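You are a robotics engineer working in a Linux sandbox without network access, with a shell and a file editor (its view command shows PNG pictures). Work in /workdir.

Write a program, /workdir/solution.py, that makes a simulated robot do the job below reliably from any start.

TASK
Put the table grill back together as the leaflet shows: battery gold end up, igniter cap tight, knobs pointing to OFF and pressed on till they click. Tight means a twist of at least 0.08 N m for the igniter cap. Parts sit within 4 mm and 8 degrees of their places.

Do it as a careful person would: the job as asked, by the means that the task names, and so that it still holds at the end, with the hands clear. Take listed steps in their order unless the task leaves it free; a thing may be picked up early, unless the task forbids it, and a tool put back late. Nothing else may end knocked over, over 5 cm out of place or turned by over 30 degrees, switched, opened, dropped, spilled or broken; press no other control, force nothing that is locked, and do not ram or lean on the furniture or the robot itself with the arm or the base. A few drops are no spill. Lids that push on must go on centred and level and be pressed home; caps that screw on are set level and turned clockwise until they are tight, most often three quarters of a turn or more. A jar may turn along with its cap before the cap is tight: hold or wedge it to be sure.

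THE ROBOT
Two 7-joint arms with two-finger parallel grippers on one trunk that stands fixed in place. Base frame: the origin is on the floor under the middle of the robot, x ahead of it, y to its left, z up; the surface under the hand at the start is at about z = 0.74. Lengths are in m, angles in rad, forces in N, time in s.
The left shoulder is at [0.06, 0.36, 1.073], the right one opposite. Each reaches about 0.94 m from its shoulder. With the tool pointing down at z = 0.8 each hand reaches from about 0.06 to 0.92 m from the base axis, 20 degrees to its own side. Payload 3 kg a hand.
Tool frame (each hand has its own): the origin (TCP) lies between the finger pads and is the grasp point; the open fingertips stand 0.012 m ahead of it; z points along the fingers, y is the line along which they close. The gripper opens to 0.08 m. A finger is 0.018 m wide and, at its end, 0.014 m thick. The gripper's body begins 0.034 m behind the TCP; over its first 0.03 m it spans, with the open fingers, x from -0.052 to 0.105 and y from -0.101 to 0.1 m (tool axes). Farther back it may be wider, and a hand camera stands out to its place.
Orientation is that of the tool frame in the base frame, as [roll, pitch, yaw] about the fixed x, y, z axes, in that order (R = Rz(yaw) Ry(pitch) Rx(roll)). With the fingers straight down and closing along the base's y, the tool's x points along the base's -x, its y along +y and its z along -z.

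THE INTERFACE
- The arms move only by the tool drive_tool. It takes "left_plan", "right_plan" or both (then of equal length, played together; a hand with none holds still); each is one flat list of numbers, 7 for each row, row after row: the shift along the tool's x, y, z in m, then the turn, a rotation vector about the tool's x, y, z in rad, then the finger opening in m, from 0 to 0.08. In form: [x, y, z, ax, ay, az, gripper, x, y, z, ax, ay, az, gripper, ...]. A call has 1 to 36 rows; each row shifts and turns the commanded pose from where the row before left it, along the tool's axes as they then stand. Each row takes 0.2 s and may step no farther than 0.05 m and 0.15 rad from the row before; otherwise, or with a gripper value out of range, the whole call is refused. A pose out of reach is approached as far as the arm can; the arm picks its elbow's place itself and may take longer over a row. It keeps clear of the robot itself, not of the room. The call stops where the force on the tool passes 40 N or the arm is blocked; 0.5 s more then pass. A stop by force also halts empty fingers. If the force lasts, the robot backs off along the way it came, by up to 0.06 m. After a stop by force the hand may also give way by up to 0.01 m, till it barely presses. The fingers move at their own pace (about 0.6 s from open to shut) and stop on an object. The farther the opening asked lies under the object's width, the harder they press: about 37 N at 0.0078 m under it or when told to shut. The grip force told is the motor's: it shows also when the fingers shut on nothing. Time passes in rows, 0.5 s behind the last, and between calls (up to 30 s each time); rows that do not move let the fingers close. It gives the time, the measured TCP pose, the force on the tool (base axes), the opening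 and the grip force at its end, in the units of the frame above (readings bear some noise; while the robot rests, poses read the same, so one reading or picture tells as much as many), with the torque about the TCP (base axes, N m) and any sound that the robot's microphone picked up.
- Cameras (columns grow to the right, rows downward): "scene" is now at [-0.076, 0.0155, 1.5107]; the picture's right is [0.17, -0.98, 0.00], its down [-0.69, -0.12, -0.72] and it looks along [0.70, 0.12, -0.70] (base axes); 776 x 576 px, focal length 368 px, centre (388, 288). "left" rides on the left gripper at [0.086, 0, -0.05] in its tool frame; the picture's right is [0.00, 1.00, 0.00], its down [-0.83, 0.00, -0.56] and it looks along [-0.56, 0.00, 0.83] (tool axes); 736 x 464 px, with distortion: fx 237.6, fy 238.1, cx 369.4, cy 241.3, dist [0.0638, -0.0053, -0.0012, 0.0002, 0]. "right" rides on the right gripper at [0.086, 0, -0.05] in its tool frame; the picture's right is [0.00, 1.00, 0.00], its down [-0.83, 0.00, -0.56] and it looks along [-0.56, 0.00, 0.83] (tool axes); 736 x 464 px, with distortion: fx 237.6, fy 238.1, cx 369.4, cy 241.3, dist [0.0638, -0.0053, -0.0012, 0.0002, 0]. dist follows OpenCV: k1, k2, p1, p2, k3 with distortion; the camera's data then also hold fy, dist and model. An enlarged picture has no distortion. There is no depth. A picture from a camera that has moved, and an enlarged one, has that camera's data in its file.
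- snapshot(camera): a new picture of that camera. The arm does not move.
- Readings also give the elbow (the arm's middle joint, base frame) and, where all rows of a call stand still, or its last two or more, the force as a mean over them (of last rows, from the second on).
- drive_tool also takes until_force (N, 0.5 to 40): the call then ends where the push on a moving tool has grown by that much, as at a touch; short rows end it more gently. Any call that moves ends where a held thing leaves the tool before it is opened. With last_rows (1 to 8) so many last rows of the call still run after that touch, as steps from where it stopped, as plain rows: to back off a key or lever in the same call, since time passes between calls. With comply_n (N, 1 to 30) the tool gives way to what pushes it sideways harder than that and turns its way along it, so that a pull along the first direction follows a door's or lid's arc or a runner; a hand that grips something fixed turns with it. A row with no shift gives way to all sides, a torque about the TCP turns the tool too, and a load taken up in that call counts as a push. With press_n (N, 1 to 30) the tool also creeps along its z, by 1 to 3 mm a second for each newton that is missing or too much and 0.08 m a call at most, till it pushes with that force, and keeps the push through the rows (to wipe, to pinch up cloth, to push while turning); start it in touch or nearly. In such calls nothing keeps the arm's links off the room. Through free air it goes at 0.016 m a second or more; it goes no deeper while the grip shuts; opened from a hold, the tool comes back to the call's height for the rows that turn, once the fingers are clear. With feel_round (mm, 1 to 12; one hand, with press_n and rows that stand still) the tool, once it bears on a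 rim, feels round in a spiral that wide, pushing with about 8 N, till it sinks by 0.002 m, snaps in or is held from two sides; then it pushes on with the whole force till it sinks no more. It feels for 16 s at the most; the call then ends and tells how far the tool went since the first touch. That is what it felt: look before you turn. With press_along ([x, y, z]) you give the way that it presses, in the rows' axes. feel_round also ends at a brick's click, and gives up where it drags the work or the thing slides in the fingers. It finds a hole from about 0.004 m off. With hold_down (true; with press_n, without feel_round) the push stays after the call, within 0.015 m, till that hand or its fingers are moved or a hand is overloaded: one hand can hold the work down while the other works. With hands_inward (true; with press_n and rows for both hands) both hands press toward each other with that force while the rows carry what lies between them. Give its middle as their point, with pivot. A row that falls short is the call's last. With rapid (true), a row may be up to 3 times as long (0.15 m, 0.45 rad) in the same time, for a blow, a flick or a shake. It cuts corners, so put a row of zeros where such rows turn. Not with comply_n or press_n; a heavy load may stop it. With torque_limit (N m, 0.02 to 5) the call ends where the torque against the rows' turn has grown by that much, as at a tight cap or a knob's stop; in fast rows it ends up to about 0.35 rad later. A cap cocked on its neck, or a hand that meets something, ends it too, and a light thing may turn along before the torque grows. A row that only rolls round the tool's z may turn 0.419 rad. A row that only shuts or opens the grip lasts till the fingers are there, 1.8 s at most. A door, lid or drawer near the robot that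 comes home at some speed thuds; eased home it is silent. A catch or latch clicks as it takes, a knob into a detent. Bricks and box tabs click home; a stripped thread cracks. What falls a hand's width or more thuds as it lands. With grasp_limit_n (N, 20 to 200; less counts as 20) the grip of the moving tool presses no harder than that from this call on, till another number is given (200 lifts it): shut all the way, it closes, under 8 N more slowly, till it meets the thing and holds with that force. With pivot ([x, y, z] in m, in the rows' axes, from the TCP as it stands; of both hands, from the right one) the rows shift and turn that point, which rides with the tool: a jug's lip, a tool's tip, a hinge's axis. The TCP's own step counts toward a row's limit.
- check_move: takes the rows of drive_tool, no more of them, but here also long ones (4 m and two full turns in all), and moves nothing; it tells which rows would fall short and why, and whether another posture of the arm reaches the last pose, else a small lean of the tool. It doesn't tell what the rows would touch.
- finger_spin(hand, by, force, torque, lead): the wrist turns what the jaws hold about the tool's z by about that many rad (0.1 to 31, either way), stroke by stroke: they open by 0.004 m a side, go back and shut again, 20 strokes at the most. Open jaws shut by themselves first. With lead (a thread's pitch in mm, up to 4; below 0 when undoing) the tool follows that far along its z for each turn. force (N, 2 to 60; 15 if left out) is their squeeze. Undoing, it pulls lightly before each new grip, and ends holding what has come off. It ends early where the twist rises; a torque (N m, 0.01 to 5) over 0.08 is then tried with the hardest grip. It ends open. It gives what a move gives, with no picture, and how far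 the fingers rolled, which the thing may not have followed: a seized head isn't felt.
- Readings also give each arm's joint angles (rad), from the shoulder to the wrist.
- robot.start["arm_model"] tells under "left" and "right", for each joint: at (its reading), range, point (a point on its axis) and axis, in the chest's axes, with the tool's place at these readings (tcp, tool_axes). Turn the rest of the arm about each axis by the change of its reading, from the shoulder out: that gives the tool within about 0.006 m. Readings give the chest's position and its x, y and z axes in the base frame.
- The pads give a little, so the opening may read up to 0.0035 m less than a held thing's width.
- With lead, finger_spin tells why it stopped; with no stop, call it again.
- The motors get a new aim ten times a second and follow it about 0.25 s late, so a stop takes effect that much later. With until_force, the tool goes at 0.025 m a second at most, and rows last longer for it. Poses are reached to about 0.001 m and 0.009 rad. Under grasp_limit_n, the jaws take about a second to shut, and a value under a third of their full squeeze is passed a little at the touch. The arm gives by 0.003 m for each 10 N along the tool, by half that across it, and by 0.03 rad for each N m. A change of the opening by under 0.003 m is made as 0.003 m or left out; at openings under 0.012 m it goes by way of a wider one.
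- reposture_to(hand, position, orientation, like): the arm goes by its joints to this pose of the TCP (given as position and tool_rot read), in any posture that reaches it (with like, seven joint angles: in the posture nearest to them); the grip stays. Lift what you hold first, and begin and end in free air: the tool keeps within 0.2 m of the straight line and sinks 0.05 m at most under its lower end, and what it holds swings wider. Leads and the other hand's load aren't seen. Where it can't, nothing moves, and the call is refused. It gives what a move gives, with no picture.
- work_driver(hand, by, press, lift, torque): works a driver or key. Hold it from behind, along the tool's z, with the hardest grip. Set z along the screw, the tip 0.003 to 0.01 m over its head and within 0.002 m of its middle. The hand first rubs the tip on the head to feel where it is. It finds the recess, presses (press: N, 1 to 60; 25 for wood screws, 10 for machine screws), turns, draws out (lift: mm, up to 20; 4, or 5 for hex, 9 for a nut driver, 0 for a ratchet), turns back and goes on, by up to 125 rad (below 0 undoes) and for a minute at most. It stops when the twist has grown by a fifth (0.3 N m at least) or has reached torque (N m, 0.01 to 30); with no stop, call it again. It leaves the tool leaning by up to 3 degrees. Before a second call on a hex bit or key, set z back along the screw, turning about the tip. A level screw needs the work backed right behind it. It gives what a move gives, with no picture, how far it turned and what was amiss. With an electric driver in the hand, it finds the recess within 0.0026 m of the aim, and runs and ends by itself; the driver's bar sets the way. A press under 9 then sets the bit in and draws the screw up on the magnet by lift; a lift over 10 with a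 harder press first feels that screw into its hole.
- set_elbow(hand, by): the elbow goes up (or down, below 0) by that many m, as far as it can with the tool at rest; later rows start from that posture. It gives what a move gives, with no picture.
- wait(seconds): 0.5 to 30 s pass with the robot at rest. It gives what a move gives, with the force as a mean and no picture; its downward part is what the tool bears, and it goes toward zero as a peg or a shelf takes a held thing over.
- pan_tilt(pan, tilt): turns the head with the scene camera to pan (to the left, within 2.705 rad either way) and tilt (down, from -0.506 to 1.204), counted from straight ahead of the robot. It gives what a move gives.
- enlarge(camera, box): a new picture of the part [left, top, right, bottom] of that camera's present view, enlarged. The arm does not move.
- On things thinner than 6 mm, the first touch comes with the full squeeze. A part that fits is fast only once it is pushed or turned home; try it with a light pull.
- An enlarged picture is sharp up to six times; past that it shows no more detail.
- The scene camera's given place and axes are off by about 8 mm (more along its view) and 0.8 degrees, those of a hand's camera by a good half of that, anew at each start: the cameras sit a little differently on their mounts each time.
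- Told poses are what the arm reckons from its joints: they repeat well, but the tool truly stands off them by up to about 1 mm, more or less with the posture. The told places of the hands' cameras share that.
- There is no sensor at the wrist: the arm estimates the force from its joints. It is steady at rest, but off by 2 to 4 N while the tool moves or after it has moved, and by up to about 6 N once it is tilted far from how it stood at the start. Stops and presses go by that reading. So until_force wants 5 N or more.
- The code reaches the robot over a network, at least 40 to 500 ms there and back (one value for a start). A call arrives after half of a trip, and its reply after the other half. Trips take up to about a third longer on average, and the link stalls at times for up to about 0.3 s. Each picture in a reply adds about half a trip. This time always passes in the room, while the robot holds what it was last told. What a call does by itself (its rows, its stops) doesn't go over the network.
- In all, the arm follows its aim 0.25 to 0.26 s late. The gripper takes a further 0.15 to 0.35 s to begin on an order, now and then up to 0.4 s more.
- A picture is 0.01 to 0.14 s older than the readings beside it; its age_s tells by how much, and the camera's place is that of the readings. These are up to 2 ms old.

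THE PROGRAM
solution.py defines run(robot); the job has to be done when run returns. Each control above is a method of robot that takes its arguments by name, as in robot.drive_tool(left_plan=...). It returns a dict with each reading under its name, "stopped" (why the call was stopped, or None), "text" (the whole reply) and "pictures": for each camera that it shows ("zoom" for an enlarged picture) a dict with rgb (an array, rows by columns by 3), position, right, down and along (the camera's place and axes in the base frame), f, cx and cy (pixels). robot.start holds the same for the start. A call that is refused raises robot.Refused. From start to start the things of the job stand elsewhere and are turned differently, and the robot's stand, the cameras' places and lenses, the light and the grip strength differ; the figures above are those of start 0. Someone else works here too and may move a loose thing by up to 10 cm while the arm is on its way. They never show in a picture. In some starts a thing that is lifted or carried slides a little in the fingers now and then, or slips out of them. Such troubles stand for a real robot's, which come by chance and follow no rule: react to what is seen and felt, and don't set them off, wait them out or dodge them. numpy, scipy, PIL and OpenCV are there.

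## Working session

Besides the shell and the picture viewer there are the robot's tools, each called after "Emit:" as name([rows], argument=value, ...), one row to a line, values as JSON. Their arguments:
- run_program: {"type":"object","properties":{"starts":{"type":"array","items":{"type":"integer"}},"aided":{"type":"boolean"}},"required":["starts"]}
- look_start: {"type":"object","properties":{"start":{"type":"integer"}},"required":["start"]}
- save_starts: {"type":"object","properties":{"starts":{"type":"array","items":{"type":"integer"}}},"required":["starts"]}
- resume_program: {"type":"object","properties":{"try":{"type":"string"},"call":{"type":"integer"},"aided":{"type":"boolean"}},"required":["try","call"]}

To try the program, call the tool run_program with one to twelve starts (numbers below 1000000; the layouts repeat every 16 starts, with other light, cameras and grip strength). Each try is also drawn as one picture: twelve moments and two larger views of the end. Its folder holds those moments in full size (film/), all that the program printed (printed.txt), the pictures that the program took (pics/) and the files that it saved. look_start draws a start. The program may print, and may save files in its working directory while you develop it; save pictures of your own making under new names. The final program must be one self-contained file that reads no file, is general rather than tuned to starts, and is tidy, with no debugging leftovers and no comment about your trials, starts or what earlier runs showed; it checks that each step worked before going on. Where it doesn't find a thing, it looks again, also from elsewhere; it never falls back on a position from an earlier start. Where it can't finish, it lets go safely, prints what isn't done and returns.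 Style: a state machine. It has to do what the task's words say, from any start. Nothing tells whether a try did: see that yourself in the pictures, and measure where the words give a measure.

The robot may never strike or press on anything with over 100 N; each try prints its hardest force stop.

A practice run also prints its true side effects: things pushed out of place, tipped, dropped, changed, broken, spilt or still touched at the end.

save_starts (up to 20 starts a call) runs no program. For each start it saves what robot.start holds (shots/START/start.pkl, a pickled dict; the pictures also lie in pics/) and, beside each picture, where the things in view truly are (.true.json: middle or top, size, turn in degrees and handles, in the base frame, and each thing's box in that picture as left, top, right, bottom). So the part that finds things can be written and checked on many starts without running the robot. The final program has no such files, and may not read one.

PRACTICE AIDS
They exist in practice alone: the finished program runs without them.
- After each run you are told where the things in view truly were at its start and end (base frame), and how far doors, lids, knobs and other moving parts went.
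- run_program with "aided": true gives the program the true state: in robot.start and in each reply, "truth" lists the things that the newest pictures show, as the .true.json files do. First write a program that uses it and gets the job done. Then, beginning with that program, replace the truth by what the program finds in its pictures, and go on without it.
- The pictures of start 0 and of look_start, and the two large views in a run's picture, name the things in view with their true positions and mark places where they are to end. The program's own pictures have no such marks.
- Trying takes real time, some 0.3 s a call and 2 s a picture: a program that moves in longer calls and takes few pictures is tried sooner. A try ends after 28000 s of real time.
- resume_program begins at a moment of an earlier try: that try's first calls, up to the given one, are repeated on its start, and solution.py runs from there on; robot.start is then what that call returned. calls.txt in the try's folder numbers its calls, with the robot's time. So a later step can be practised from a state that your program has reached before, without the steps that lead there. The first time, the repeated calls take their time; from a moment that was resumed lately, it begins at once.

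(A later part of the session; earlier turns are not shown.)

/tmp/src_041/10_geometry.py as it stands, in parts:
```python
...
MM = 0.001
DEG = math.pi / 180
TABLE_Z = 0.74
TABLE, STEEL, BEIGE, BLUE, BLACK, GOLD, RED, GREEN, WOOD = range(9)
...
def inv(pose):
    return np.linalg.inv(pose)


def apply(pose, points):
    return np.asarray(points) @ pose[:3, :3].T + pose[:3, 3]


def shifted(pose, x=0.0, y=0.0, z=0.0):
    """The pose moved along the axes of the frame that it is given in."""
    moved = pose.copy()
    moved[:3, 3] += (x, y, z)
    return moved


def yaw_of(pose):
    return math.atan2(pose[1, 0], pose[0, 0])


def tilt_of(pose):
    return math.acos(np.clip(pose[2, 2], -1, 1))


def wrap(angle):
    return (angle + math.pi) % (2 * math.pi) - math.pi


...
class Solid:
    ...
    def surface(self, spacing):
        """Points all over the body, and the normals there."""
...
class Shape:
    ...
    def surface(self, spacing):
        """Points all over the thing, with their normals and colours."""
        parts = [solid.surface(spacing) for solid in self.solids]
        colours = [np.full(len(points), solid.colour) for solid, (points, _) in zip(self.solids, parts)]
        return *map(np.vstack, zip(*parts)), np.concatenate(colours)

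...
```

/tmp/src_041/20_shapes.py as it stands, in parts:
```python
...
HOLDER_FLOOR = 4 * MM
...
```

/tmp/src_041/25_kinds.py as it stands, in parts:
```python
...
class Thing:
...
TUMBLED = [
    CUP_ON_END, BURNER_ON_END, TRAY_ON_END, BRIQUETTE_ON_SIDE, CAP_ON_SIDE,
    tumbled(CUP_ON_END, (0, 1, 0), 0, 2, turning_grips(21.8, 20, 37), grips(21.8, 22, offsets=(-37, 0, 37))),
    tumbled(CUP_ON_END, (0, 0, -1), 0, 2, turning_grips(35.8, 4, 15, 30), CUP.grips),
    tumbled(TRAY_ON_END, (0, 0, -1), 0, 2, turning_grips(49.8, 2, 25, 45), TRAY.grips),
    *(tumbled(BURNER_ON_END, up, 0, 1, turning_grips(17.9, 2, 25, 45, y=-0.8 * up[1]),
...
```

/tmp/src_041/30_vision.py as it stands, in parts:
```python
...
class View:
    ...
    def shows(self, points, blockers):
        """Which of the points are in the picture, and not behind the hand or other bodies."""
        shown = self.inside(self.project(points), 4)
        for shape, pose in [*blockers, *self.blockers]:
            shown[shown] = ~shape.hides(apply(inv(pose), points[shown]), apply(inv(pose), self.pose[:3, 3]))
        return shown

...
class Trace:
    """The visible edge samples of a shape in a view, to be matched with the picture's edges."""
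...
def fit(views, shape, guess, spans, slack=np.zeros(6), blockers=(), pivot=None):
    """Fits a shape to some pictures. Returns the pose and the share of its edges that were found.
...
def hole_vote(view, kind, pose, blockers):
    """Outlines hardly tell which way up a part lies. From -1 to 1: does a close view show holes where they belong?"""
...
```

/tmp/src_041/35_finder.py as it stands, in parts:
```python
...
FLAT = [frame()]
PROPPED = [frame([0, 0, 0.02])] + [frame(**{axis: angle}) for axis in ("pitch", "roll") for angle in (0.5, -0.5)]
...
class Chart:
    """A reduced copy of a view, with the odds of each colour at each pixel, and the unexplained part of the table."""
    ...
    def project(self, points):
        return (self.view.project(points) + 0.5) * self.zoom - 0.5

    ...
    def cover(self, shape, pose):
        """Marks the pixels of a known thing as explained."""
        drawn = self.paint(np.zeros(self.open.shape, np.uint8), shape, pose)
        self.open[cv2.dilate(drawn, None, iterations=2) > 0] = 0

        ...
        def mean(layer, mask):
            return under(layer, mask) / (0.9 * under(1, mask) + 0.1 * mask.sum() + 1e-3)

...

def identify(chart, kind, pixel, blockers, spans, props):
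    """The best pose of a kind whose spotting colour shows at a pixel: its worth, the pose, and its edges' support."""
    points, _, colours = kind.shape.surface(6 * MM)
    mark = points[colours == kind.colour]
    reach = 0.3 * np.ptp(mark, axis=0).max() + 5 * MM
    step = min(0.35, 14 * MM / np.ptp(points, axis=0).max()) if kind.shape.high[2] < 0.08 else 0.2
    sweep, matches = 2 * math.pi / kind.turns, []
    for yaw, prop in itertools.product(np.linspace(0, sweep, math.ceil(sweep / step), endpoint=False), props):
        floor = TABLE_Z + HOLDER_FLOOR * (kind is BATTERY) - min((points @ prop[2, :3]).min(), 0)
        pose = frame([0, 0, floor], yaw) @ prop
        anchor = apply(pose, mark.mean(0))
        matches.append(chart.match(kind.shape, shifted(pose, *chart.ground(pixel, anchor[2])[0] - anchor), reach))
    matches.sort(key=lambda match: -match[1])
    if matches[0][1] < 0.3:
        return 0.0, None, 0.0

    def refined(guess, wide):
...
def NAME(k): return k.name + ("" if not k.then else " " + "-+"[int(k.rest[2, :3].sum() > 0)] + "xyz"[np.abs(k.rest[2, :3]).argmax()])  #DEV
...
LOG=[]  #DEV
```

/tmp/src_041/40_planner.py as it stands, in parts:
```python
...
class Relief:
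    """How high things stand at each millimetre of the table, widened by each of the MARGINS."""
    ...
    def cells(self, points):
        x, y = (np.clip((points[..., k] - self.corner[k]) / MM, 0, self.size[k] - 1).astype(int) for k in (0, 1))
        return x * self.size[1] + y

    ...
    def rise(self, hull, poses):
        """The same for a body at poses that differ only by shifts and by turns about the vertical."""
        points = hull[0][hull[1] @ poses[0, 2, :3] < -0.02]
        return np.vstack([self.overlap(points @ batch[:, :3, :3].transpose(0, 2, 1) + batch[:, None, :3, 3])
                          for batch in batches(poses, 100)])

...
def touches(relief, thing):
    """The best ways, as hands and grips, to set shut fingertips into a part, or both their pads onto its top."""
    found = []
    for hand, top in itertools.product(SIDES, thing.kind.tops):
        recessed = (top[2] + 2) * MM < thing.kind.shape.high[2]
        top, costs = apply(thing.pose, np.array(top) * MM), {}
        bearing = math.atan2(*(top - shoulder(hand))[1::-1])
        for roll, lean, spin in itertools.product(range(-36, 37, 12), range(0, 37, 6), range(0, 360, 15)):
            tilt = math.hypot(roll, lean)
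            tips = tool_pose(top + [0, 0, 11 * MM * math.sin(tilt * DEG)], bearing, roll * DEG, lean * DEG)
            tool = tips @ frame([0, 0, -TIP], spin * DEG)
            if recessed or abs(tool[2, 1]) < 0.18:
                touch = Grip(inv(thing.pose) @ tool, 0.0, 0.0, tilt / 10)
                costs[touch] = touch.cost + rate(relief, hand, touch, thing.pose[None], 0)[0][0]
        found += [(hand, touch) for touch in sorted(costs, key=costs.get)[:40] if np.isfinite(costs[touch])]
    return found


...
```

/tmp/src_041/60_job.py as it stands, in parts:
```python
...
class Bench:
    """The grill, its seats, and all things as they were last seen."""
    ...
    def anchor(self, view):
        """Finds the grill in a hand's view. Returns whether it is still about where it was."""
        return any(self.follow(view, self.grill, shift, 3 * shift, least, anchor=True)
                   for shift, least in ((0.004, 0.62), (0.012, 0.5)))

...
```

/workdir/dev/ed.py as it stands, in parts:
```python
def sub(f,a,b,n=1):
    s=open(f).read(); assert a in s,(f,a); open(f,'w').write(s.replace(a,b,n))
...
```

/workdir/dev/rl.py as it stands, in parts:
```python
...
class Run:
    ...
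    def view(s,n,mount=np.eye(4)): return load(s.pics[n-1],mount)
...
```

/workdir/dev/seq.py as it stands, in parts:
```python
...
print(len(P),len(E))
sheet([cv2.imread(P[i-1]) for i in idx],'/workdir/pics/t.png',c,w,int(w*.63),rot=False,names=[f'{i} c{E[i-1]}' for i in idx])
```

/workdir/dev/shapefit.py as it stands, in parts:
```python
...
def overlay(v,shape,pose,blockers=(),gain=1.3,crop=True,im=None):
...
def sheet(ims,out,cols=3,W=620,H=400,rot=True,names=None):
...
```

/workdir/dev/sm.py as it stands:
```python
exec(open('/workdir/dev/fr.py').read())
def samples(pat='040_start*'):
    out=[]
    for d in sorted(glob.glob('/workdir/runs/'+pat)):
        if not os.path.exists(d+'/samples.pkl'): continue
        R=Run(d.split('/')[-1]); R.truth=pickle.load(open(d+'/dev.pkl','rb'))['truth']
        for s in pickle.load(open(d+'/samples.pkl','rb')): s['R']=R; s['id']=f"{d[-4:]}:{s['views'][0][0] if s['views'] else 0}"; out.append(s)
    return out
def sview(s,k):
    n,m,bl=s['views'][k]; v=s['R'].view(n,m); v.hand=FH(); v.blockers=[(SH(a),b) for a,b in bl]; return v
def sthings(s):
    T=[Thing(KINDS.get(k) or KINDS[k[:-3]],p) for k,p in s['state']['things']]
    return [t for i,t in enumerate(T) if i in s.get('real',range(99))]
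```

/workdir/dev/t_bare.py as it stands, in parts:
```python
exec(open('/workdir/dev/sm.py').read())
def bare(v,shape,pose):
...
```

Emit:
run_program(starts=[5072,5073,5074,5075], aided=true)

```text
start 5072: the program crashed; ended at 2684 s after 1299 calls; force stops 16, the hardest at 47 N; side effects: none; picture: runs/042_start5072/film.png
truly, at the start (base frame, m): table grill middle [0.749, 0.182, 0.788], turned -85.0 degrees; grease cup middle [0.914, -0.156, 0.751], turned -71.0 degrees; burner tube middle [0.611, 0.482, 0.75], turned -87.0 degrees; briquette tray middle [0.814, 0.496, 0.746], turned -74.0 degrees; cooking grate middle [0.627, 0.375, 0.757], turned -95.0 degrees; ceramic briquette middle [0.601, -0.051, 0.752], turned -91.0 degrees; ceramic briquette middle [0.576, 0.077, 0.752], turned -79.0 degrees; ceramic briquette middle [0.738, 0.001, 0.752], turned -84.0 degrees; ceramic briquette middle [0.812, -0.026, 0.752], turned -52.0 degrees; burner tube middle [0.627, 0.536, 0.75], turned -86.0 degrees; briquette tray middle [0.73, 0.622, 0.746], turned -64.0 degrees; cooking grate middle [0.857, 0.379, 0.757], turned -85.0 degrees; ceramic briquette middle [0.671, -0.016, 0.752], turned -91.0 degrees; ceramic briquette middle [0.682, -0.113, 0.752], turned -83.0 degrees; ceramic briquette middle [0.751, -0.09, 0.752], turned -76.0 degrees; ceramic briquette middle [0.809, -0.123, 0.752], turned -91.0 degrees
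truly, at the end (base frame, m): table grill middle [0.749, 0.182, 0.788], turned -85.0 degrees; grease cup middle [0.914, -0.156, 0.751], turned -71.0 degrees; burner tube middle [0.611, 0.482, 0.75], turned -87.0 degrees; briquette tray middle [0.814, 0.496, 0.746], turned -74.0 degrees; cooking grate middle [0.606, 0.394, 0.757], turned -94.0 degrees; ceramic briquette middle [0.601, -0.051, 0.752], turned -91.0 degrees; ceramic briquette middle [0.576, 0.077, 0.752], turned -79.0 degrees; ceramic briquette middle [0.738, 0.001, 0.752], turned -84.0 degrees; ceramic briquette middle [0.812, -0.026, 0.752], turned -52.0 degrees; burner tube middle [0.627, 0.536, 0.75], turned -86.0 degrees; briquette tray middle [0.73, 0.622, 0.746], turned -64.0 degrees; cooking grate middle [0.857, 0.379, 0.757], turned -85.0 degrees; ceramic briquette middle [0.671, -0.016, 0.752], turned -91.0 degrees; ceramic briquette middle [0.682, -0.113, 0.752], turned -83.0 degrees; ceramic briquette middle [0.751, -0.09, 0.752], turned -76.0 degrees; ceramic briquette middle [0.809, -0.123, 0.752], turned -91.0 degrees
done

start 5073: the program crashed; ended at 2605 s after 1299 calls; force stops 21, the hardest at 41 N; side effects: none; picture: runs/042_start5073/film.png
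truly, at the start (base frame, m): table grill middle [0.738, 0.197, 0.788], turned -93.0 degrees; grease cup middle [0.814, -0.166, 0.751], turned -83.0 degrees; burner tube middle [0.598, 0.492, 0.75], turned -87.0 degrees; briquette tray middle [0.828, 0.533, 0.746], turned -78.0 degrees; cooking grate middle [0.61, 0.404, 0.757], turned -81.0 degrees; ceramic briquette middle [0.592, -0.024, 0.752], turned -98.0 degrees; ceramic briquette middle [0.683, -0.018, 0.752], turned -96.0 degrees; ceramic briquette middle [0.749, 0.003, 0.752], turned -81.0 degrees; ceramic briquette middle [0.807, 0.028, 0.752], turned -59.0 degrees; burner tube middle [0.684, 0.605, 0.75], turned -100.0 degrees; briquette tray middle [0.861, 0.638, 0.746], turned -80.0 degrees; cooking grate middle [0.824, 0.416, 0.757], turned -82.0 degrees; ceramic briquette middle [0.599, -0.094, 0.752], turned -65.0 degrees; ceramic briquette middle [0.655, -0.092, 0.752], turned -82.0 degrees; ceramic briquette middle [0.716, -0.08, 0.752], turned -108.0 degrees; ceramic briquette middle [0.85, -0.081, 0.752], turned -66.0 degrees
truly, at the end (base frame, m): table grill middle [0.738, 0.197, 0.788], turned -93.0 degrees; grease cup middle [0.814, -0.166, 0.751], turned -83.0 degrees; burner tube middle [0.598, 0.492, 0.75], turned -87.0 degrees; briquette tray middle [0.828, 0.533, 0.746], turned -78.0 degrees; cooking grate middle [0.619, 0.404, 0.757], turned -81.0 degrees; ceramic briquette middle [0.592, -0.024, 0.752], turned -98.0 degrees; ceramic briquette middle [0.683, -0.018, 0.752], turned -96.0 degrees; ceramic briquette middle [0.749, 0.003, 0.752], turned -81.0 degrees; ceramic briquette middle [0.807, 0.028, 0.752], turned -59.0 degrees; burner tube middle [0.684, 0.605, 0.75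], turned -100.0 degrees; briquette tray middle [0.861, 0.638, 0.746], turned -80.0 degrees; cooking grate middle [0.824, 0.416, 0.757], turned -82.0 degrees; ceramic briquette middle [0.599, -0.094, 0.752], turned -65.0 degrees; ceramic briquette middle [0.655, -0.092, 0.752], turned -82.0 degrees; ceramic briquette middle [0.716, -0.08, 0.752], turned -108.0 degrees; ceramic briquette middle [0.85, -0.081, 0.752], turned -66.0 degrees
done

start 5074: the program crashed; ended at 2404 s after 1299 calls; force stops 15, the hardest at 40 N; side effects: none; picture: runs/042_start5074/film.png
truly, at the start (base frame, m): table grill middle [0.766, 0.048, 0.788], turned -109.0 degrees; grease cup middle [0.854, -0.342, 0.751], turned -87.0 degrees; burner tube middle [0.738, 0.384, 0.75], turned -101.0 degrees; briquette tray middle [0.922, 0.371, 0.746], turned -93.0 degrees; cooking grate middle [0.707, 0.293, 0.757], turned -95.0 degrees; ceramic briquette middle [0.598, -0.117, 0.752], turned -95.0 degrees; ceramic briquette middle [0.699, -0.134, 0.752], turned -101.0 degrees; ceramic briquette middle [0.778, -0.15, 0.752], turned -91.0 degrees; ceramic briquette middle [0.829, -0.16, 0.752], turned -98.0 degrees; burner tube middle [0.738, 0.444, 0.75], turned -92.0 degrees; briquette tray middle [0.813, 0.538, 0.746], turned -66.0 degrees; cooking grate middle [0.929, 0.253, 0.757], turned -92.0 degrees; ceramic briquette middle [0.624, -0.191, 0.752], turned -76.0 degrees; ceramic briquette middle [0.692, -0.223, 0.752], turned -98.0 degrees; ceramic briquette middle [0.762, -0.206, 0.752], turned -94.0 degrees; ceramic briquette middle [0.862, -0.242, 0.752], turned -60.0 degrees
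truly, at the end (base frame, m): table grill middle [0.766, 0.048, 0.788], turned -109.0 degrees; grease cup middle [0.854, -0.342, 0.751], turned -87.0 degrees; burner tube middle [0.738, 0.384, 0.75], turned -101.0 degrees; briquette tray middle [0.922, 0.371, 0.746], turned -93.0 degrees; cooking grate middle [0.717, 0.293, 0.757], turned -94.0 degrees; ceramic briquette middle [0.598, -0.117, 0.752], turned -95.0 degrees; ceramic briquette middle [0.699, -0.134, 0.752], turned -101.0 degrees; ceramic briquette middle [0.778, -0.15, 0.752], turned -91.0 degrees; ceramic briquette middle [0.829, -0.16, 0.752], turned -98.0 degrees; burner tube middle [0.738, 0.444, 0.75], turned -92.0 degrees; briquette tray middle [0.813, 0.538, 0.746], turned -66.0 degrees; cooking grate middle [0.929, 0.253, 0.757], turned -92.0 degrees; ceramic briquette middle [0.624, -0.191, 0.752], turned -76.0 degrees; ceramic briquette middle [0.692, -0.223, 0.752], turned -98.0 degrees; ceramic briquette middle [0.762, -0.206, 0.752], turned -94.0 degrees; ceramic briquette middle [0.862, -0.242, 0.752], turned -60.0 degrees
done

start 5075: the program crashed; ended at 2776 s after 1298 calls; force stops 19, the hardest at 40 N; side effects: none; picture: runs/042_start5075/film.png
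truly, at the start (base frame, m): table grill middle [0.743, 0.15, 0.788], turned -82.0 degrees; grease cup middle [0.897, -0.217, 0.751], turned -91.0 degrees; burner tube middle [0.645, 0.463, 0.75], turned -87.0 degrees; briquette tray middle [0.822, 0.48, 0.746], turned -86.0 degrees; cooking grate middle [0.635, 0.369, 0.757], turned -92.0 degrees; ceramic briquette middle [0.593, -0.034, 0.752], turned -98.0 degrees; ceramic briquette middle [0.693, -0.041, 0.752], turned -82.0 degrees; ceramic briquette middle [0.752, -0.033, 0.752], turned -60.0 degrees; ceramic briquette middle [0.825, -0.022, 0.752], turned -100.0 degrees; burner tube middle [0.619, 0.518, 0.75], turned -89.0 degrees; briquette tray middle [0.715, 0.609, 0.746], turned -60.0 degrees; cooking grate middle [0.869, 0.372, 0.757], turned -88.0 degrees; ceramic briquette middle [0.623, -0.141, 0.752], turned -98.0 degrees; ceramic briquette middle [0.685, -0.142, 0.752], turned -95.0 degrees; ceramic briquette middle [0.748, -0.101, 0.752], turned -92.0 degrees; ceramic briquette middle [0.829, -0.105, 0.752], turned -96.0 degrees
truly, at the end (base frame, m): table grill middle [0.743, 0.15, 0.788], turned -82.0 degrees; grease cup middle [0.897, -0.217, 0.751], turned -91.0 degrees; burner tube middle [0.645, 0.463, 0.75], turned -87.0 degrees; briquette tray middle [0.822, 0.48, 0.746], turned -86.0 degrees; cooking grate middle [0.639, 0.367, 0.757], turned -92.0 degrees; ceramic briquette middle [0.593, -0.034, 0.752], turned -98.0 degrees; ceramic briquette middle [0.693, -0.041, 0.752], turned -82.0 degrees; ceramic briquette middle [0.752, -0.033, 0.752], turned -60.0 degrees; ceramic briquette middle [0.825, -0.022, 0.752], turned -100.0 degrees; burner tube middle [0.619, 0.518, 0.75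], turned -89.0 degrees; briquette tray middle [0.715, 0.609, 0.746], turned -60.0 degrees; cooking grate middle [0.869, 0.372, 0.757], turned -88.0 degrees; ceramic briquette middle [0.623, -0.141, 0.752], turned -98.0 degrees; ceramic briquette middle [0.685, -0.142, 0.752], turned -95.0 degrees; ceramic briquette middle [0.748, -0.101, 0.752], turned -92.0 degrees; ceramic briquette middle [0.829, -0.105, 0.752], turned -96.0 degrees
done
```

```bash
cd /workdir; cp /tmp/solution_041.py solution.py; python3 - <<'E'
import glob,numpy as np,collections
A=np.vstack([np.loadtxt(f) for f in glob.glob('runs/042*/touch.txt')])
hit=A[:,7:10].max(1); print(len(A),A[:,7:10].sum(0))
for name,key in (('top,lean',lambda r:(r[0],r[1])),('lean,step',lambda r:(r[1],r[3])),('lean,|h|',lambda r:(r[1],abs(r[2])))):
    C=collections.defaultdict(list)
    for r,h in zip(A,hit): C[key(r)].append((h,r[6]))
    print(name,' '.join(f"{k[0]:.0f},{k[1]:g}:{int(sum(x[0] for x in v))}/{len(v)}" for k,v in sorted(C.items())))
E
```

```text
1152 [ 1. 39.  6.]
top,lean -55,0:12/176 -55,8:1/112 -55,16:1/144 0,0:11/160 0,8:0/96 0,16:1/56 55,0:12/208 55,8:2/144 55,16:2/56
lean,step 0,0.35:22/284 0,1:13/260 8,0.35:1/179 8,1:2/173 16,0.35:2/128 16,1:2/128
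lean,|h| 0,0:0/56 0,15:3/88 0,30:5/88 0,45:17/120 0,60:7/40 0,75:3/56 0,90:0/96 8,0:0/40 8,15:0/32 8,30:1/56 8,45:1/96 8,60:0/40 8,75:0/32 8,90:1/56 16,0:0/40 16,15:1/56 16,30:0/8 16,45:1/104 16,60:0/24 16,75:0/8 16,90:2/16
```

```bash
cd /workdir; cat runs/034_start115/printed.txt; cat dev/tl.py; tail -32 runs/034_start115/calls.txt | cut -c1-150; for f in $(grep -l "feel_round" runs/0[2-4]*/log.txt); do awk -v f=$f '/^[A-Z]/{s=$1} /MOVE/{m=$2} /feel_round/{print s,m}' $f; done | sort | uniq -c
```

```text
carry: the burner has not arrived
approach: the burner is no longer where it was
approach: the burner is no longer where it was
approach: the burner is no longer where it was
approach: the burner is no longer where it was
approach: the burner is no longer where it was
approach: the burner is no longer where it was
approach: the burner is no longer where it was
approach: the burner is no longer where it was
grasp: the burner is not between the fingers
approach: the burner is no longer where it was
approach: the burner is no longer where it was
The grill is put together.
"""tl.py RUN a b : timeline of a final run: calls with durations, and tool poses at pictures"""
import sys,json,glob,os,numpy as np
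from scipy.spatial.transform import Rotation as R
d=glob.glob(f'/workdir/runs/{sys.argv[1]}')[0]; a,b=map(int,sys.argv[2:4])
C=[l.split() for l in open(d+'/calls.txt')]
J=sorted(glob.glob(d+'/pics/*.json')); J=[j for j in J if 'true' not in j and not os.path.basename(j).startswith('000')]
B=np.eye(4); B[:3,:3]=R.from_matrix(np.array([[0,1,0],[-.83,0,-.56],[-.56,0,.83]]).T).as_matrix(); B[:3,3]=[.086,0,-.05]
k=0;t=0;o=''
for c in C:
    n=int(c[0]); dt=float(c[1])-t; t=float(c[1]); s=f'{n}{c[3][0]}{dt:.1f}'
    if c[3]=='enlarge':
        j=json.load(open(J[k])); k+=1
        P=np.eye(4); P[:3,:3]=R.from_matrix(np.array([j['right'],j['down'],j['along']]).T).as_matrix(); P[:3,3]=j['position']
        if P[2,3]>1.4: s+=f' P{k}:scene\n'
        else:
            T=P@np.linalg.inv(B); h,r,l=R.from_matrix(T[:3,:3]@np.diag([-1.,1,-1])).as_euler('ZXY',degrees=True)
            s+=f' P{k}:({T[0,3]:.3f},{T[1,3]:.3f},{(T[2,3]-.74)*1e3:.0f} h{h:.0f} r{r:.0f} l{-l:.0f})\n'
    if a<=n<=b and c[3]!='wait': o+=' '+s
print(o)
720 1895.0 s enlarge
721 1897.5 s drive_tool
722 1899.4 s drive_tool
723 1902.3 s drive_tool
724 1905.2 s drive_tool
725 1908.0 s drive_tool
726 1910.4 s drive_tool
727 1912.3 s drive_tool
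728 1913.7 s wait
729 1914.1 s enlarge
730 1920.7 s drive_tool
731 1922.1 s wait
732 1922.5 s enlarge
733 1925.7 s drive_tool
734 1929.0 s drive_tool
735 1930.4 s drive_tool
736 1932.1 s drive_tool
737 1936.5 s drive_tool
738 1937.8 s wait
739 1938.3 s enlarge
740 1939.9 s wait
741 1940.3 s enlarge
742 1942.7 s drive_tool
743 1944.8 s drive_tool
744 1947.6 s drive_tool
745 1953.7 s drive_tool
746 1956.7 s drive_tool
747 1958.6 s drive_tool
748 1960.5 s drive_tool
749 1961.9 s wait
750 1962.2 s enlarge
751 1970.3 s drive_tool
      6 PRESS_KNOB_ON knob
      1 PUT_IN briquette
     42 PUT_IN grate
      3 PUT_IN grease
```

```bash
cd /workdir; python3 - <<'E'
exec(open('dev/ed.py').read())
sub('src/40_planner.py','range(-36, 37, 12), range(0, 37, 6), range(0, 360, 15)','range(-36, 37, 12), range(7, 38, 6), range(0, 360, 15)')
sub('src/40_planner.py','''    """The best ways, as hands and grips, to set shut fingertips into a part, or both their pads onto its top."""''','''    """The best ways, as hands and grips, to set shut fingertips into a part, or the edge of both pads onto its top."""''')
E
python3 - <<'E'
exec(open('/workdir/dev/sm.py').read())
S=[s for s in samples() if s['label'].startswith('in ')]
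ims=[]
for s in S:
    kind=KINDS[s['label'][3:]]; T=sthings(s); g=T[0].pose
    tr=[t for t in s['R'].truth[s['scene']] if NAMES.get(t['name']) is kind]
    tr=[(apply(inv(g),np.array(t['centre']))*1e3).round().tolist()+[round(wrap((t['yaw']+90)*DEG-yaw_of(g))/DEG)] for t in tr if min(np.linalg.norm(apply(x.pose,x.kind.shape.middle)-t['centre']) for x in T)>.006]
    P=inv(g)@s['pose']; print(s['id'],kind.name,'stop',(P[:3,3]*1e3).round(),round(yaw_of(P)/DEG),s['path'][1:],'true',tr)
    if kind.colour==STEEL or len(ims)>=24 or s['id'] in('5063:211','5063:216','5063:221','5064:90','5065:138','5065:143','5061:140','5062:154','5069:137','5069:142','5071:179','5068:147','5067:87','5070:128'): continue
    for k in (1,2):
        v=sview(s,k); ch=Chart(v,s['state']['outline']); im=cv2.resize(np.ascontiguousarray(v.rgb[...,::-1]),ch.open.shape[::-1],interpolation=cv2.INTER_AREA).astype(float)
        o=ch.odds[kind.colour][...,None]; im=np.uint8(im*(1-.8*o)+.8*o*np.array([255,0,255])); cv2.putText(im,s['id']+s['label'][2:],(5,18),0,.5,(0,255,0),1); ims.append(im)
ims+= [ims[0]*0]*(-len(ims)%4)
cv2.imwrite('pics/t.png',np.vstack([np.hstack(ims[i:i+4]) for i in range(0,len(ims),4)]))
E
```

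```text
5061:128 grate stop [ 16.  55. 121.] -1 (9, 15) true [[11.0, 78.0, 112.0, -1]]
5061:135 grate stop [ 66. 101. 121.] -140 (19, 27) true [[11.0, 78.0, 112.0, -1], [70.0, 115.0, 118.0, -131]]
5061:140 battery stop [ -53. -109.  115.] 12 (11, 17) true []
5062:149 battery stop [-61. -72. 114.] 6 (11, 16) true []
5062:154 igniter cap stop [-85.  -1. 116.] 30 (14, 17) true []
5062:159 knob stop [-86.  76. 105.] 0 (15, 16) true []
5063:211 igniter cap stop [-85.   0. 114.] 30 (14, 17) true []
5063:216 knob stop [ -93. -110.  114.] 6 (9, 13) true []
5063:221 knob stop [-86.  38. 116.] -4 (13, 17) true []
5064:85 tray stop [ 37.  57. 117.] 0 (16, 18) true [[38.0, 63.0, 64.0, 1]]
5064:90 tray stop [ 72.  97. 114.] -5 (12, 19) true [[38.0, 63.0, 64.0, 1], [82.0, 146.0, 5.0, -6]]
5064:95 briquette stop [ 95. -57. 116.] 0 (10, 12) true [[89.0, -84.0, 39.0, -180]]
5065:133 battery stop [-84.   0. 115.] 0 (14, 17) true []
5065:138 igniter cap stop [ -92. -111.  115.] 32 (12, 18) true []
5065:143 knob stop [-86. -77. 116.] 0 (9, 12) true []
5066:129 briquette stop [ 50.  19. 116.] -7 (10, 14) true [[40.0, -5.0, 59.0, 166]]
5066:134 grate stop [ 38. -57. 122.] 0 (15, 17) true [[39.0, -56.0, 104.0, 0]]
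5066:139 grate stop [ 37.  58. 122.] 172 (22, 26) true [[39.0, -56.0, 104.0, 0], [34.0, 63.0, 113.0, 162]]
5067:82 tray stop [ 38.  57. 108.] 0 (14, 15) true [[37.0, 57.0, 61.0, -180]]
5067:87 briquette stop [ 96. -56. 110.] 180 (13, 14) true [[94.0, -56.0, 71.0, 0]]
5067:92 briquette stop [ 57. -55. 114.] 0 (10, 12) true [[94.0, -56.0, 71.0, 0], [48.0, -66.0, 79.0, 1]]
5068:147 briquette stop [ 19. -56. 105.] 0 (10, 11) true [[18.0, -55.0, 71.0, 0]]
5068:157 briquette stop [ 18.  17. 116.] -4 (9, 13) true [[18.0, -55.0, 71.0, 0], [-14.0, 11.0, 66.0, -46]]
5068:162 grate stop [ 13. -27. 121.] 1 (9, 13) true [[-8.0, -0.0, 108.0, 3]]
5069:137 igniter cap stop [-86.  -0. 103.] 30 (16, 17) true []
5069:142 knob stop [-86. -76. 114.] 0 (10, 12) true []
5069:147 knob stop [-83. -34. 113.] -19 (11, 17) true []
5070:128 briquette stop [ -2. -90. 115.] 31 (5, 12) true [[-13.0, -99.0, 48.0, -6]]
5070:147 briquette stop [ 27. -36. 116.] -22 (8, 14) true [[50.0, -99.0, 44.0, 86], [-13.0, -99.0, 48.0, -175]]
5070:152 grate stop [ 24.  56. 121.] -9 (12, 18) true [[27.0, 63.0, 110.0, -17]]
5071:172 briquette stop [ 13.  19. 116.] -164 (17, 22) true [[15.0, 5.0, 61.0, -131]]
5071:179 briquette stop [ 58.  56. 115.] 0 (12, 14) true [[15.0, 5.0, 61.0, -131], [56.0, 56.0, 70.0, -180]]
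5071:184 grate stop [ 38. -57. 123.] 0 (11, 13) true [[37.0, -57.0, 104.0, 0]]
```

View /workdir/pics/t.png

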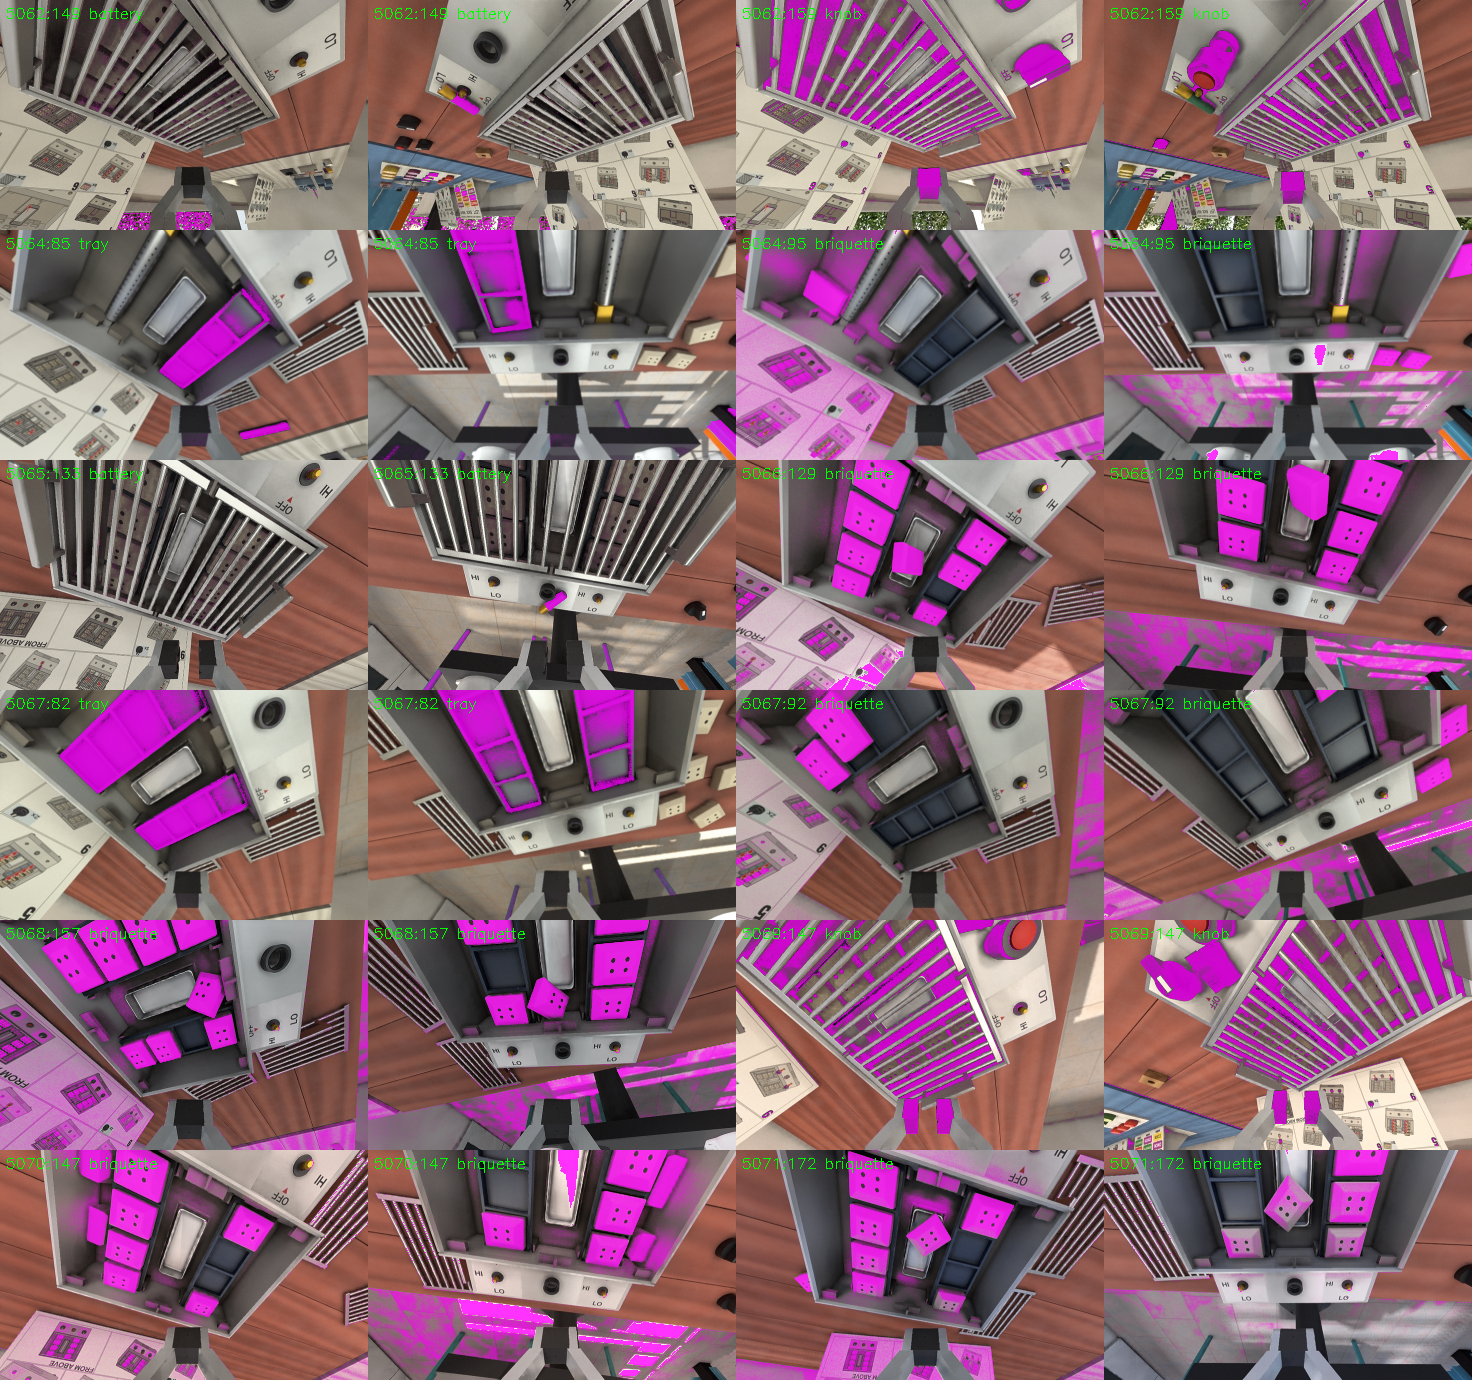

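```bash
cd /workdir; sed -n 1,92p src/10_geometry.py | grep -v '^$'; grep -n "TROUBLE\|^SEARCH\|^SURVEY" runs/040_start5060/log.txt | sed -n 1,14p; grep -n -A12 "grate has not" runs/040_start5060/log.txt | cut -c1-170 | head -30;  grep -n -B12 "grate has not" runs/040_start5060/log.txt | grep -v err | cut -c1-150; grep "MOVE grate" runs/040_start5060/log.txt
```

```text
"""Puts a table grill back together, in the order of its leaflet.
The grill and its parts are modelled as sets of convex solids. They are spotted by colour in the scene camera's
pictures and placed exactly by fitting their edges in the hand cameras' pictures. A planner chooses a hand and a grip
that have reach and room at both ends of a move; where there are none, it first shifts, slides or rights the part.
Assembly, at the end of this file, is the state machine that does the job and checks each step.
"""
import functools
import itertools
import math
import time
from dataclasses import dataclass, field, replace
import cv2
import numpy as np
from scipy import ndimage
from scipy.optimize import least_squares
from scipy.spatial.transform import Rotation
MM = 0.001
DEG = math.pi / 180
TABLE_Z = 0.74
TABLE, STEEL, BEIGE, BLUE, BLACK, GOLD, RED, GREEN, WOOD = range(9)
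# ---------------------------------------------------------------- frames
def frame(place=(0, 0, 0), yaw=0.0, pitch=0.0, roll=0.0):
    """A 4 x 4 pose."""
    pose = np.eye(4)
    pose[:3, :3] = Rotation.from_euler("xyz", [roll, pitch, yaw]).as_matrix()
    pose[:3, 3] = place
    return pose
def nudge(twist):
    """The pose of a shift (three numbers) and a rotation vector (three more)."""
    pose = np.eye(4)
    pose[:3, :3] = Rotation.from_rotvec(twist[3:]).as_matrix()
    pose[:3, 3] = twist[:3]
    return pose
def twist_of(pose):
    return np.r_[pose[:3, 3], Rotation.from_matrix(pose[:3, :3]).as_rotvec()]
def inv(pose):
    return np.linalg.inv(pose)
def apply(pose, points):
    return np.asarray(points) @ pose[:3, :3].T + pose[:3, 3]
def shifted(pose, x=0.0, y=0.0, z=0.0):
    """The pose moved along the axes of the frame that it is given in."""
    moved = pose.copy()
    moved[:3, 3] += (x, y, z)
    return moved
def yaw_of(pose):
    return math.atan2(pose[1, 0], pose[0, 0])
def tilt_of(pose):
    return math.acos(np.clip(pose[2, 2], -1, 1))
def wrap(angle):
    return (angle + math.pi) % (2 * math.pi) - math.pi
def unit(vectors):
    return vectors / (np.linalg.norm(vectors, axis=-1, keepdims=True) + 1e-12)
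def apart(a, b):
    """Distance and angle between two poses."""
    twist = twist_of(inv(a) @ b)
    return np.linalg.norm(twist[:3]), np.linalg.norm(twist[3:])
def batches(array, size):
    """An array in pieces of up to that size, which take less memory to work on."""
    return np.array_split(array, len(array) // size + 1)
# ---------------------------------------------------------------- shapes (written in mm)
class Solid:
46:SURVEY after call 32
50:SEARCH after call 39
169:SEARCH after call 97
183:SEARCH after call 100
185:SURVEY after call 100
191:SEARCH after call 108
949:  TROUBLE the grate has not arrived
951:SEARCH after call 492
957:SEARCH after call 496
959:SURVEY after call 496
965:SEARCH after call 504
969:SEARCH after call 507
973:SEARCH after call 510
977:SEARCH after call 513
949:  TROUBLE the grate has not arrived
950-RECOVER after call 491
951-SEARCH after call 492
952-  c493 t1043 r 27  z=376.9 w=0.0 F [-1.  -0.9 -1.2] e1.36 j3=0.2  right joints allow a turn about the tool's z of: [2.793, -2.967]
953-     err [ 2.6 -1.2 -2.8] [ 2. -4.  8.]
954-  c494 t1048 l 21  z=170.5 w=46.8 F [ 0.6  0.7 -3.6] e1.31 j3=0.4  left joints allow a turn about the tool's z of: [3.316, -2.967]
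955-     err [ 0.2 -0.2  0.5] [-1. -2.  4.]
956-  missing ['grate'] [] cpu 0
957-SEARCH after call 496
958-  missing ['grate'] [] cpu 0
959-SURVEY after call 496
960-  c497 t1054 l 21  z=380.8 w=46.8 F [ 0.7 -0.5 -2.1] e1.36 j3=-0.1  left joints allow a turn about the tool's z of: [2.793, -2.793]
961-     err [3.3 0.7 0.8] [ 6. -0. -7.]
937-   fit226 pic116 grate s=0.81 mm [-0.2 -0.6 -0.3] deg [ 0.   0.  -0.6]
938-GRASP after call 486
939-  c487 t1027 r 11 {'until_force': 8} z=52.3 w=13.2 F [ 0.2 -0.1  1.4] e1.13 j3=0.4  right joints allow a turn about the tool's z of: [0.524, -5.23
941-  c488 t1030 r 11 {'until_force': 8} z=31.5 w=13.2 F [-0.4  1.8  0.6] e1.11 j3=0.3  right joints allow a turn about the tool's z of: [0.524, -5.23
943-  c489 t1031 r 1 {'grasp_limit_n': 200} z=31.7 w=6.0 F [-1.1  2.   0.6] e1.11 j3=0.3  right joints allow a turn about the tool's z of: [0.524, -5.
944-  c490 t1033 r 5  z=71.2 w=6.0 F [ 0.   0.3 -4.4] e1.14 j3=0.4  right joints allow a turn about the tool's z of: [0.524, -5.236]
946-CARRY after call 490
947-  c491 t1035 r 13  z=151.4 w=0.0 F [-1.7  1.5  0.2] e1.24 j3=0.4 stopped in row 8 (right hand): the held thing left the tool; the commanded pose i
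949:  TROUBLE the grate has not arrived
  MOVE grate r w5 l30 r0 x-26 (0.644,0.205 h-7 c2.7)->(0.737,-0.066 h-11 c0.1) up0  cpu 1
  MOVE grate l w0 l3 r12 x-58 (0.858,0.247 h-83 c0.2)->(0.720,0.363 h-83 c1.5) up0 RELAY cpu 4
  MOVE grate l w5 l15 r0 x-13 (0.761,0.298 h-3 c0.0)->(0.750,-0.068 h-11 c0.1) up0  cpu 1
```

```bash
cd /workdir; python3 - <<'E'
exec(open('dev/ed.py').read())
f='src/35_finder.py'
sub(f,'def identify(chart, kind, pixel, blockers, spans, props):','def identify(chart, kind, pixel, blockers, spans, props, level=TABLE_Z):')
sub(f,'floor = TABLE_Z + HOLDER_FLOOR','floor = level + HOLDER_FLOOR')
open('src/45_rummage.py','w').write('''

# ---------------------------------------------------------------- finding a part that has fallen on other things

def guesses_by_place(relief, lost):
    """Ways in which a part may have come down near where it was lost, without tumbling."""
    for x, y in itertools.product(np.linspace(-0.04, 0.04, 5), repeat=2):
        pose = shifted(lost.pose, x, y)
        yield lost.kind, shifted(pose, z=relief.rise(lost.kind.shape.surface(6 * MM), pose[None])[0, 0])


def guesses_by_colour(relief, lost, charts, known):
    """Ways in which a part may lie at the place where the charts agree best that its colour shows."""
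    part, votes = lost.kind.part, []
    places = lost.pose[:3, 3] + np.mgrid[-0.1:0.1:3 * MM, -0.1:0.1:3 * MM, :1].reshape(3, -1).T
    places[:, 2] = relief.heights[relief.cells(places), 1] + 0.012
    for chart in charts:
        chart.open[:] = 1
        for shape, pose in bodies(thing for thing in known if thing.kind.colour == part.colour) + chart.view.blockers:
            chart.cover(shape, pose)
        density = cv2.GaussianBlur((chart.odds[part.colour] - 0.3) * chart.open, (0, 0), 6 * MM * chart.scale)
        votes.append(ndimage.map_coordinates(density, chart.project(places).T[::-1], order=1)
                     * chart.view.shows(places, bodies(known)))
    best = sum(votes).argmax()
    place, chart = places[best], charts[np.array(votes)[:, best].argmax()]
    LOG.append((place, np.array(votes)[:, best]))  #DEV
    for kind, props in itertools.product([part] + TUMBLED, (FLAT, PROPPED)):
        if kind.part is part:
            pose = identify(chart, kind, chart.project(place), bodies(known), (0.008,) * 3, props, place[2] - 0.012)[1]
            if pose is not None:
                yield kind, pose


def rummage(views, outline, lost, known):
    """Finds a lost part in several close views, on or in the known things. Returns it, or None."""
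    def refined(kind, guess, shift, turn):
        pose, support = fit(views, kind.shape, guess, [shift] * 3 + [turn] * 3, blockers=blockers)
        return support + 0.15 * np.mean([hole_vote(view, kind, pose, blockers) for view in views]), kind, pose

    relief, blockers = Relief(known), bodies(known)
    guesses = list(guesses_by_place(relief, lost))
    if lost.kind.colour != STEEL:
        guesses += guesses_by_colour(relief, lost, [Chart(view, outline) for view in views], known)
    results = [refined(*guess, 0.012, 0.2) for guess in guesses]
    LOG.append([r[0] for r in results])  #DEV
    for _, kind, pose in sorted(results, key=lambda result: -result[0])[:5]:
        results.append(refined(kind, pose, 0.006, 0.1))
    worth, kind, pose = max(results, key=lambda result: result[0])
    LOG.append(worth)  #DEV
    return Thing(kind, pose)
''')
E
cat > dev/t_rum.py <<'E'
exec(open('/workdir/dev/sm.py').read())
import sys
from multiprocessing import Pool
cv2.setNumThreads(1)
S=[s for s in samples() if s['label'].startswith('in ')]
if len(sys.argv)>1: S=[s for s in S if any(a in s['id']+s['label'] for a in sys.argv[1:])]
def job(name):
  out=[]; extra=[]
  for s in [s for s in S if s['R'].name==name]:
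    kind=KINDS[s['label'][3:]]; T=sthings(s)+extra; g=T[0].pose; views=[sview(s,k) for k in range(len(s['views']))]; t0=time.time(); LOG.clear()
    b=Bench(); b.grill=T[0]; b.things=T
    an=[int(b.anchor(v)) for v in views]
    r=rummage(views,s['state']['outline'],Thing(kind,s['pose']),T); w=LOG[-1]; 
    if isinstance(w,tuple): w,r0=w
    else: r0=r
    c=apply(r0.pose,r0.kind.shape.middle); tr=[np.linalg.norm(t['centre']-c) for t in s['R'].truth[s['scene']] if NAMES.get(t['name']) is kind and min(np.linalg.norm(apply(x.pose,x.kind.shape.middle)-t['centre']) for x in T)>.006]
    sc=np.array(LOG[-2]); col=f"col {sc[25:].max(initial=0):.2f} at {(apply(inv(g),LOG[0][0])*1e3).round()} {LOG[0][1].round(1)}" if len(LOG)>2 else ''
    print(s['id'],NAME(r0.kind),'OK' if r else '--',f"w={w:.2f} err={min(tr,default=np.nan)*1e3:.0f} at {(apply(inv(g),c)*1e3).round()} tilt {tilt_of(r0.pose)/DEG:.0f} place {sc[:25].max():.2f} {col} anch{sum(an)} {time.time()-t0:.0f}s",flush=True)
    if r and w>.6: extra.append(r)
    v=max(views,key=lambda v:len(Trace(v,r0.kind.shape,r0.pose,bodies(T),9999).index)); im=overlay(v,r0.kind.shape,r0.pose,bodies(T)); out.append((s['id']+f' {w:.2f}',im))
  return out
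with Pool(2) as p: O=sum(p.map(job,sorted({s['R'].name for s in S}),1),[])
sheet([o[1] for o in O],'/workdir/pics/t.png',cols=6,W=320,H=230,names=[o[0] for o in O])
E
time python3 dev/t_rum.py 2>&1 | sort
```

```text
5061:128 grate OK w=0.78 err=1 at [ 12.  79. 113.] tilt 1 place 0.76  anch3 26s
5061:135 grate OK w=0.86 err=0 at [ 70. 116. 118.] tilt 1 place 0.85  anch3 22s
5061:140 battery OK w=0.52 err=nan at [-77. -66.  83.] tilt 30 place 0.52 col 0.00 at [-152. -143.   11.] [-0.  0. -0.] anch3 11s
5062:149 battery +x OK w=0.94 err=nan at [-85. -92.  66.] tilt 37 place 0.56 col 0.93 at [-80. -88.  72.] [0.5 0.  0.6] anch3 18s
5062:154 igniter cap OK w=0.94 err=nan at [-88. -26.  76.] tilt 0 place 0.94 col 0.94 at [-80.   1.  84.] [0.4 0.4 0.6] anch3 26s
5062:159 knob OK w=0.84 err=nan at [-84.  77.  77.] tilt 0 place 0.84 col 0.78 at [-75.  72.  73.] [0.6 0.7 0. ] anch3 43s
5063:211 igniter cap +x OK w=0.70 err=nan at [-175.   -7.   17.] tilt 39 place 0.44 col 0.70 at [-186.  -22.   10.] [0.7 0.  0.6] anch3 19s
5063:216 knob OK w=1.00 err=nan at [ -76. -143.    6.] tilt 3 place 1.00 col 0.57 at [-28. -16. 100.] [0.4 0.3 0.4] anch3 40s
5063:221 knob +y OK w=0.62 err=nan at [-13.   3.  67.] tilt 38 place 0.55 col 0.62 at [-24. -12. 107.] [0.3 0.5 0.5] anch3 45s
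5064:85 tray OK w=0.89 err=1 at [39. 62. 65.] tilt 9 place 0.54 col 0.89 at [49. 64. 62.] [0.  0.7 0.7] anch3 42s
5064:90 tray OK w=0.53 err=116 at [76. 60. 83.] tilt 15 place 0.53 col 0.00 at [-27. 123.  11.] [ 0. -0. -0.] anch3 23s
5064:95 briquette +x OK w=0.89 err=29 at [ 90. -59.  25.] tilt 20 place 0.41 col 0.87 at [  92. -103.   40.] [-0.2  0.7  0. ] anch3 38s
5065:133 battery +x OK w=0.97 err=nan at [-104.   -9.   67.] tilt 32 place 0.66 col 0.97 at [-80. -13.  84.] [0.4 0.  0.4] anch3 19s
5065:138 igniter cap OK w=0.43 err=nan at [ -54. -154.   17.] tilt 0 place 0.43 col 0.00 at [-14. -99.  40.] [-0.   0.4  0.4] anch3 13s
5065:143 knob +x OK w=0.88 err=nan at [-40.  32.  46.] tilt 5 place 0.72 col 0.88 at [-25.  -0.  40.] [-0.   0.6  0.6] anch3 34s
5066:129 briquette OK w=0.98 err=82 at [94. 56. 71.] tilt 2 place 0.96 col 0.49 at [ 42. -12.  62.] [0.7 0.7 0.7] anch3 42s
5066:134 grate OK w=0.78 err=1 at [ 39. -56. 104.] tilt 0 place 0.77  anch3 24s
5066:139 grate OK w=0.78 err=0 at [ 34.  63. 113.] tilt 0 place 0.78  anch3 24s
5067:82 tray OK w=0.89 err=1 at [38. 58. 61.] tilt 0 place 0.53 col 0.89 at [54. 46. 57.] [0.6 0.7 0.6] anch3 46s
5067:87 briquette OK w=0.92 err=1 at [ 94. -55.  71.] tilt 1 place 0.92 col 0.91 at [ 92. -45.  70.] [0.7 0.7 0. ] anch3 40s
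5067:92 briquette OK w=0.91 err=1 at [ 49. -66.  79.] tilt 0 place 0.91 col 0.91 at [ 35. -52.  78.] [0.4 0.6 0.6] anch3 44s
5068:147 briquette OK w=0.97 err=1 at [ 18. -56.  71.] tilt 0 place 0.97 col 0.97 at [ 19. -45.  71.] [0.7 0.7 0.7] anch3 42s
5068:157 briquette OK w=0.89 err=1 at [-15.  10.  66.] tilt 47 place 0.87 col 0.89 at [-18.  24.  40.] [0.7 0.7 0.7] anch3 39s
5068:162 grate OK w=0.79 err=1 at [ -9.  -0. 108.] tilt 6 place 0.79  anch3 24s
5069:137 igniter cap OK w=0.96 err=nan at [-86.   0.  82.] tilt 0 place 0.96 col 0.95 at [-73.   4.  84.] [0.6 0.3 0.4] anch3 24s
5069:142 knob -y OK w=0.80 err=nan at [-75. -39.  76.] tilt 3 place 0.66 col 0.80 at [-72. -22.  72.] [0.5 0.5 0.7] anch3 41s
5069:147 knob OK w=0.88 err=nan at [-95. -66.  80.] tilt 33 place 0.58 col 0.88 at [-89. -67.  73.] [0.7 0.  0.7] anch3 42s
5070:128 briquette OK w=0.90 err=85 at [ 55. -56.  73.] tilt 3 place 0.90 col 0.76 at [ -8. -85.  78.] [0.5 0.6 0.5] anch3 39s
5070:147 briquette OK w=0.98 err=50 at [-21. -56.  71.] tilt 1 place 0.98 col 0.86 at [ -9. -81.  88.] [0.6 0.6 0.5] anch3 40s
5070:152 grate OK w=0.82 err=1 at [ 26.  64. 109.] tilt 9 place 0.82  anch3 23s
5071:172 briquette OK w=0.96 err=1 at [16.  6. 62.] tilt 0 place 0.92 col 0.96 at [ 9. 21. 61.] [0.5 0.6 0.2] anch3 38s
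5071:179 briquette OK w=0.96 err=1 at [56. 56. 71.] tilt 1 place 0.96 col 0.96 at [45. 55. 79.] [0.6 0.6 0.7] anch3 38s
5071:184 grate OK w=0.80 err=1 at [ 39. -57. 104.] tilt 0 place 0.80  anch3 23s
real	9m28.842s
user	17m25.518s
sys	0m0.541s
```

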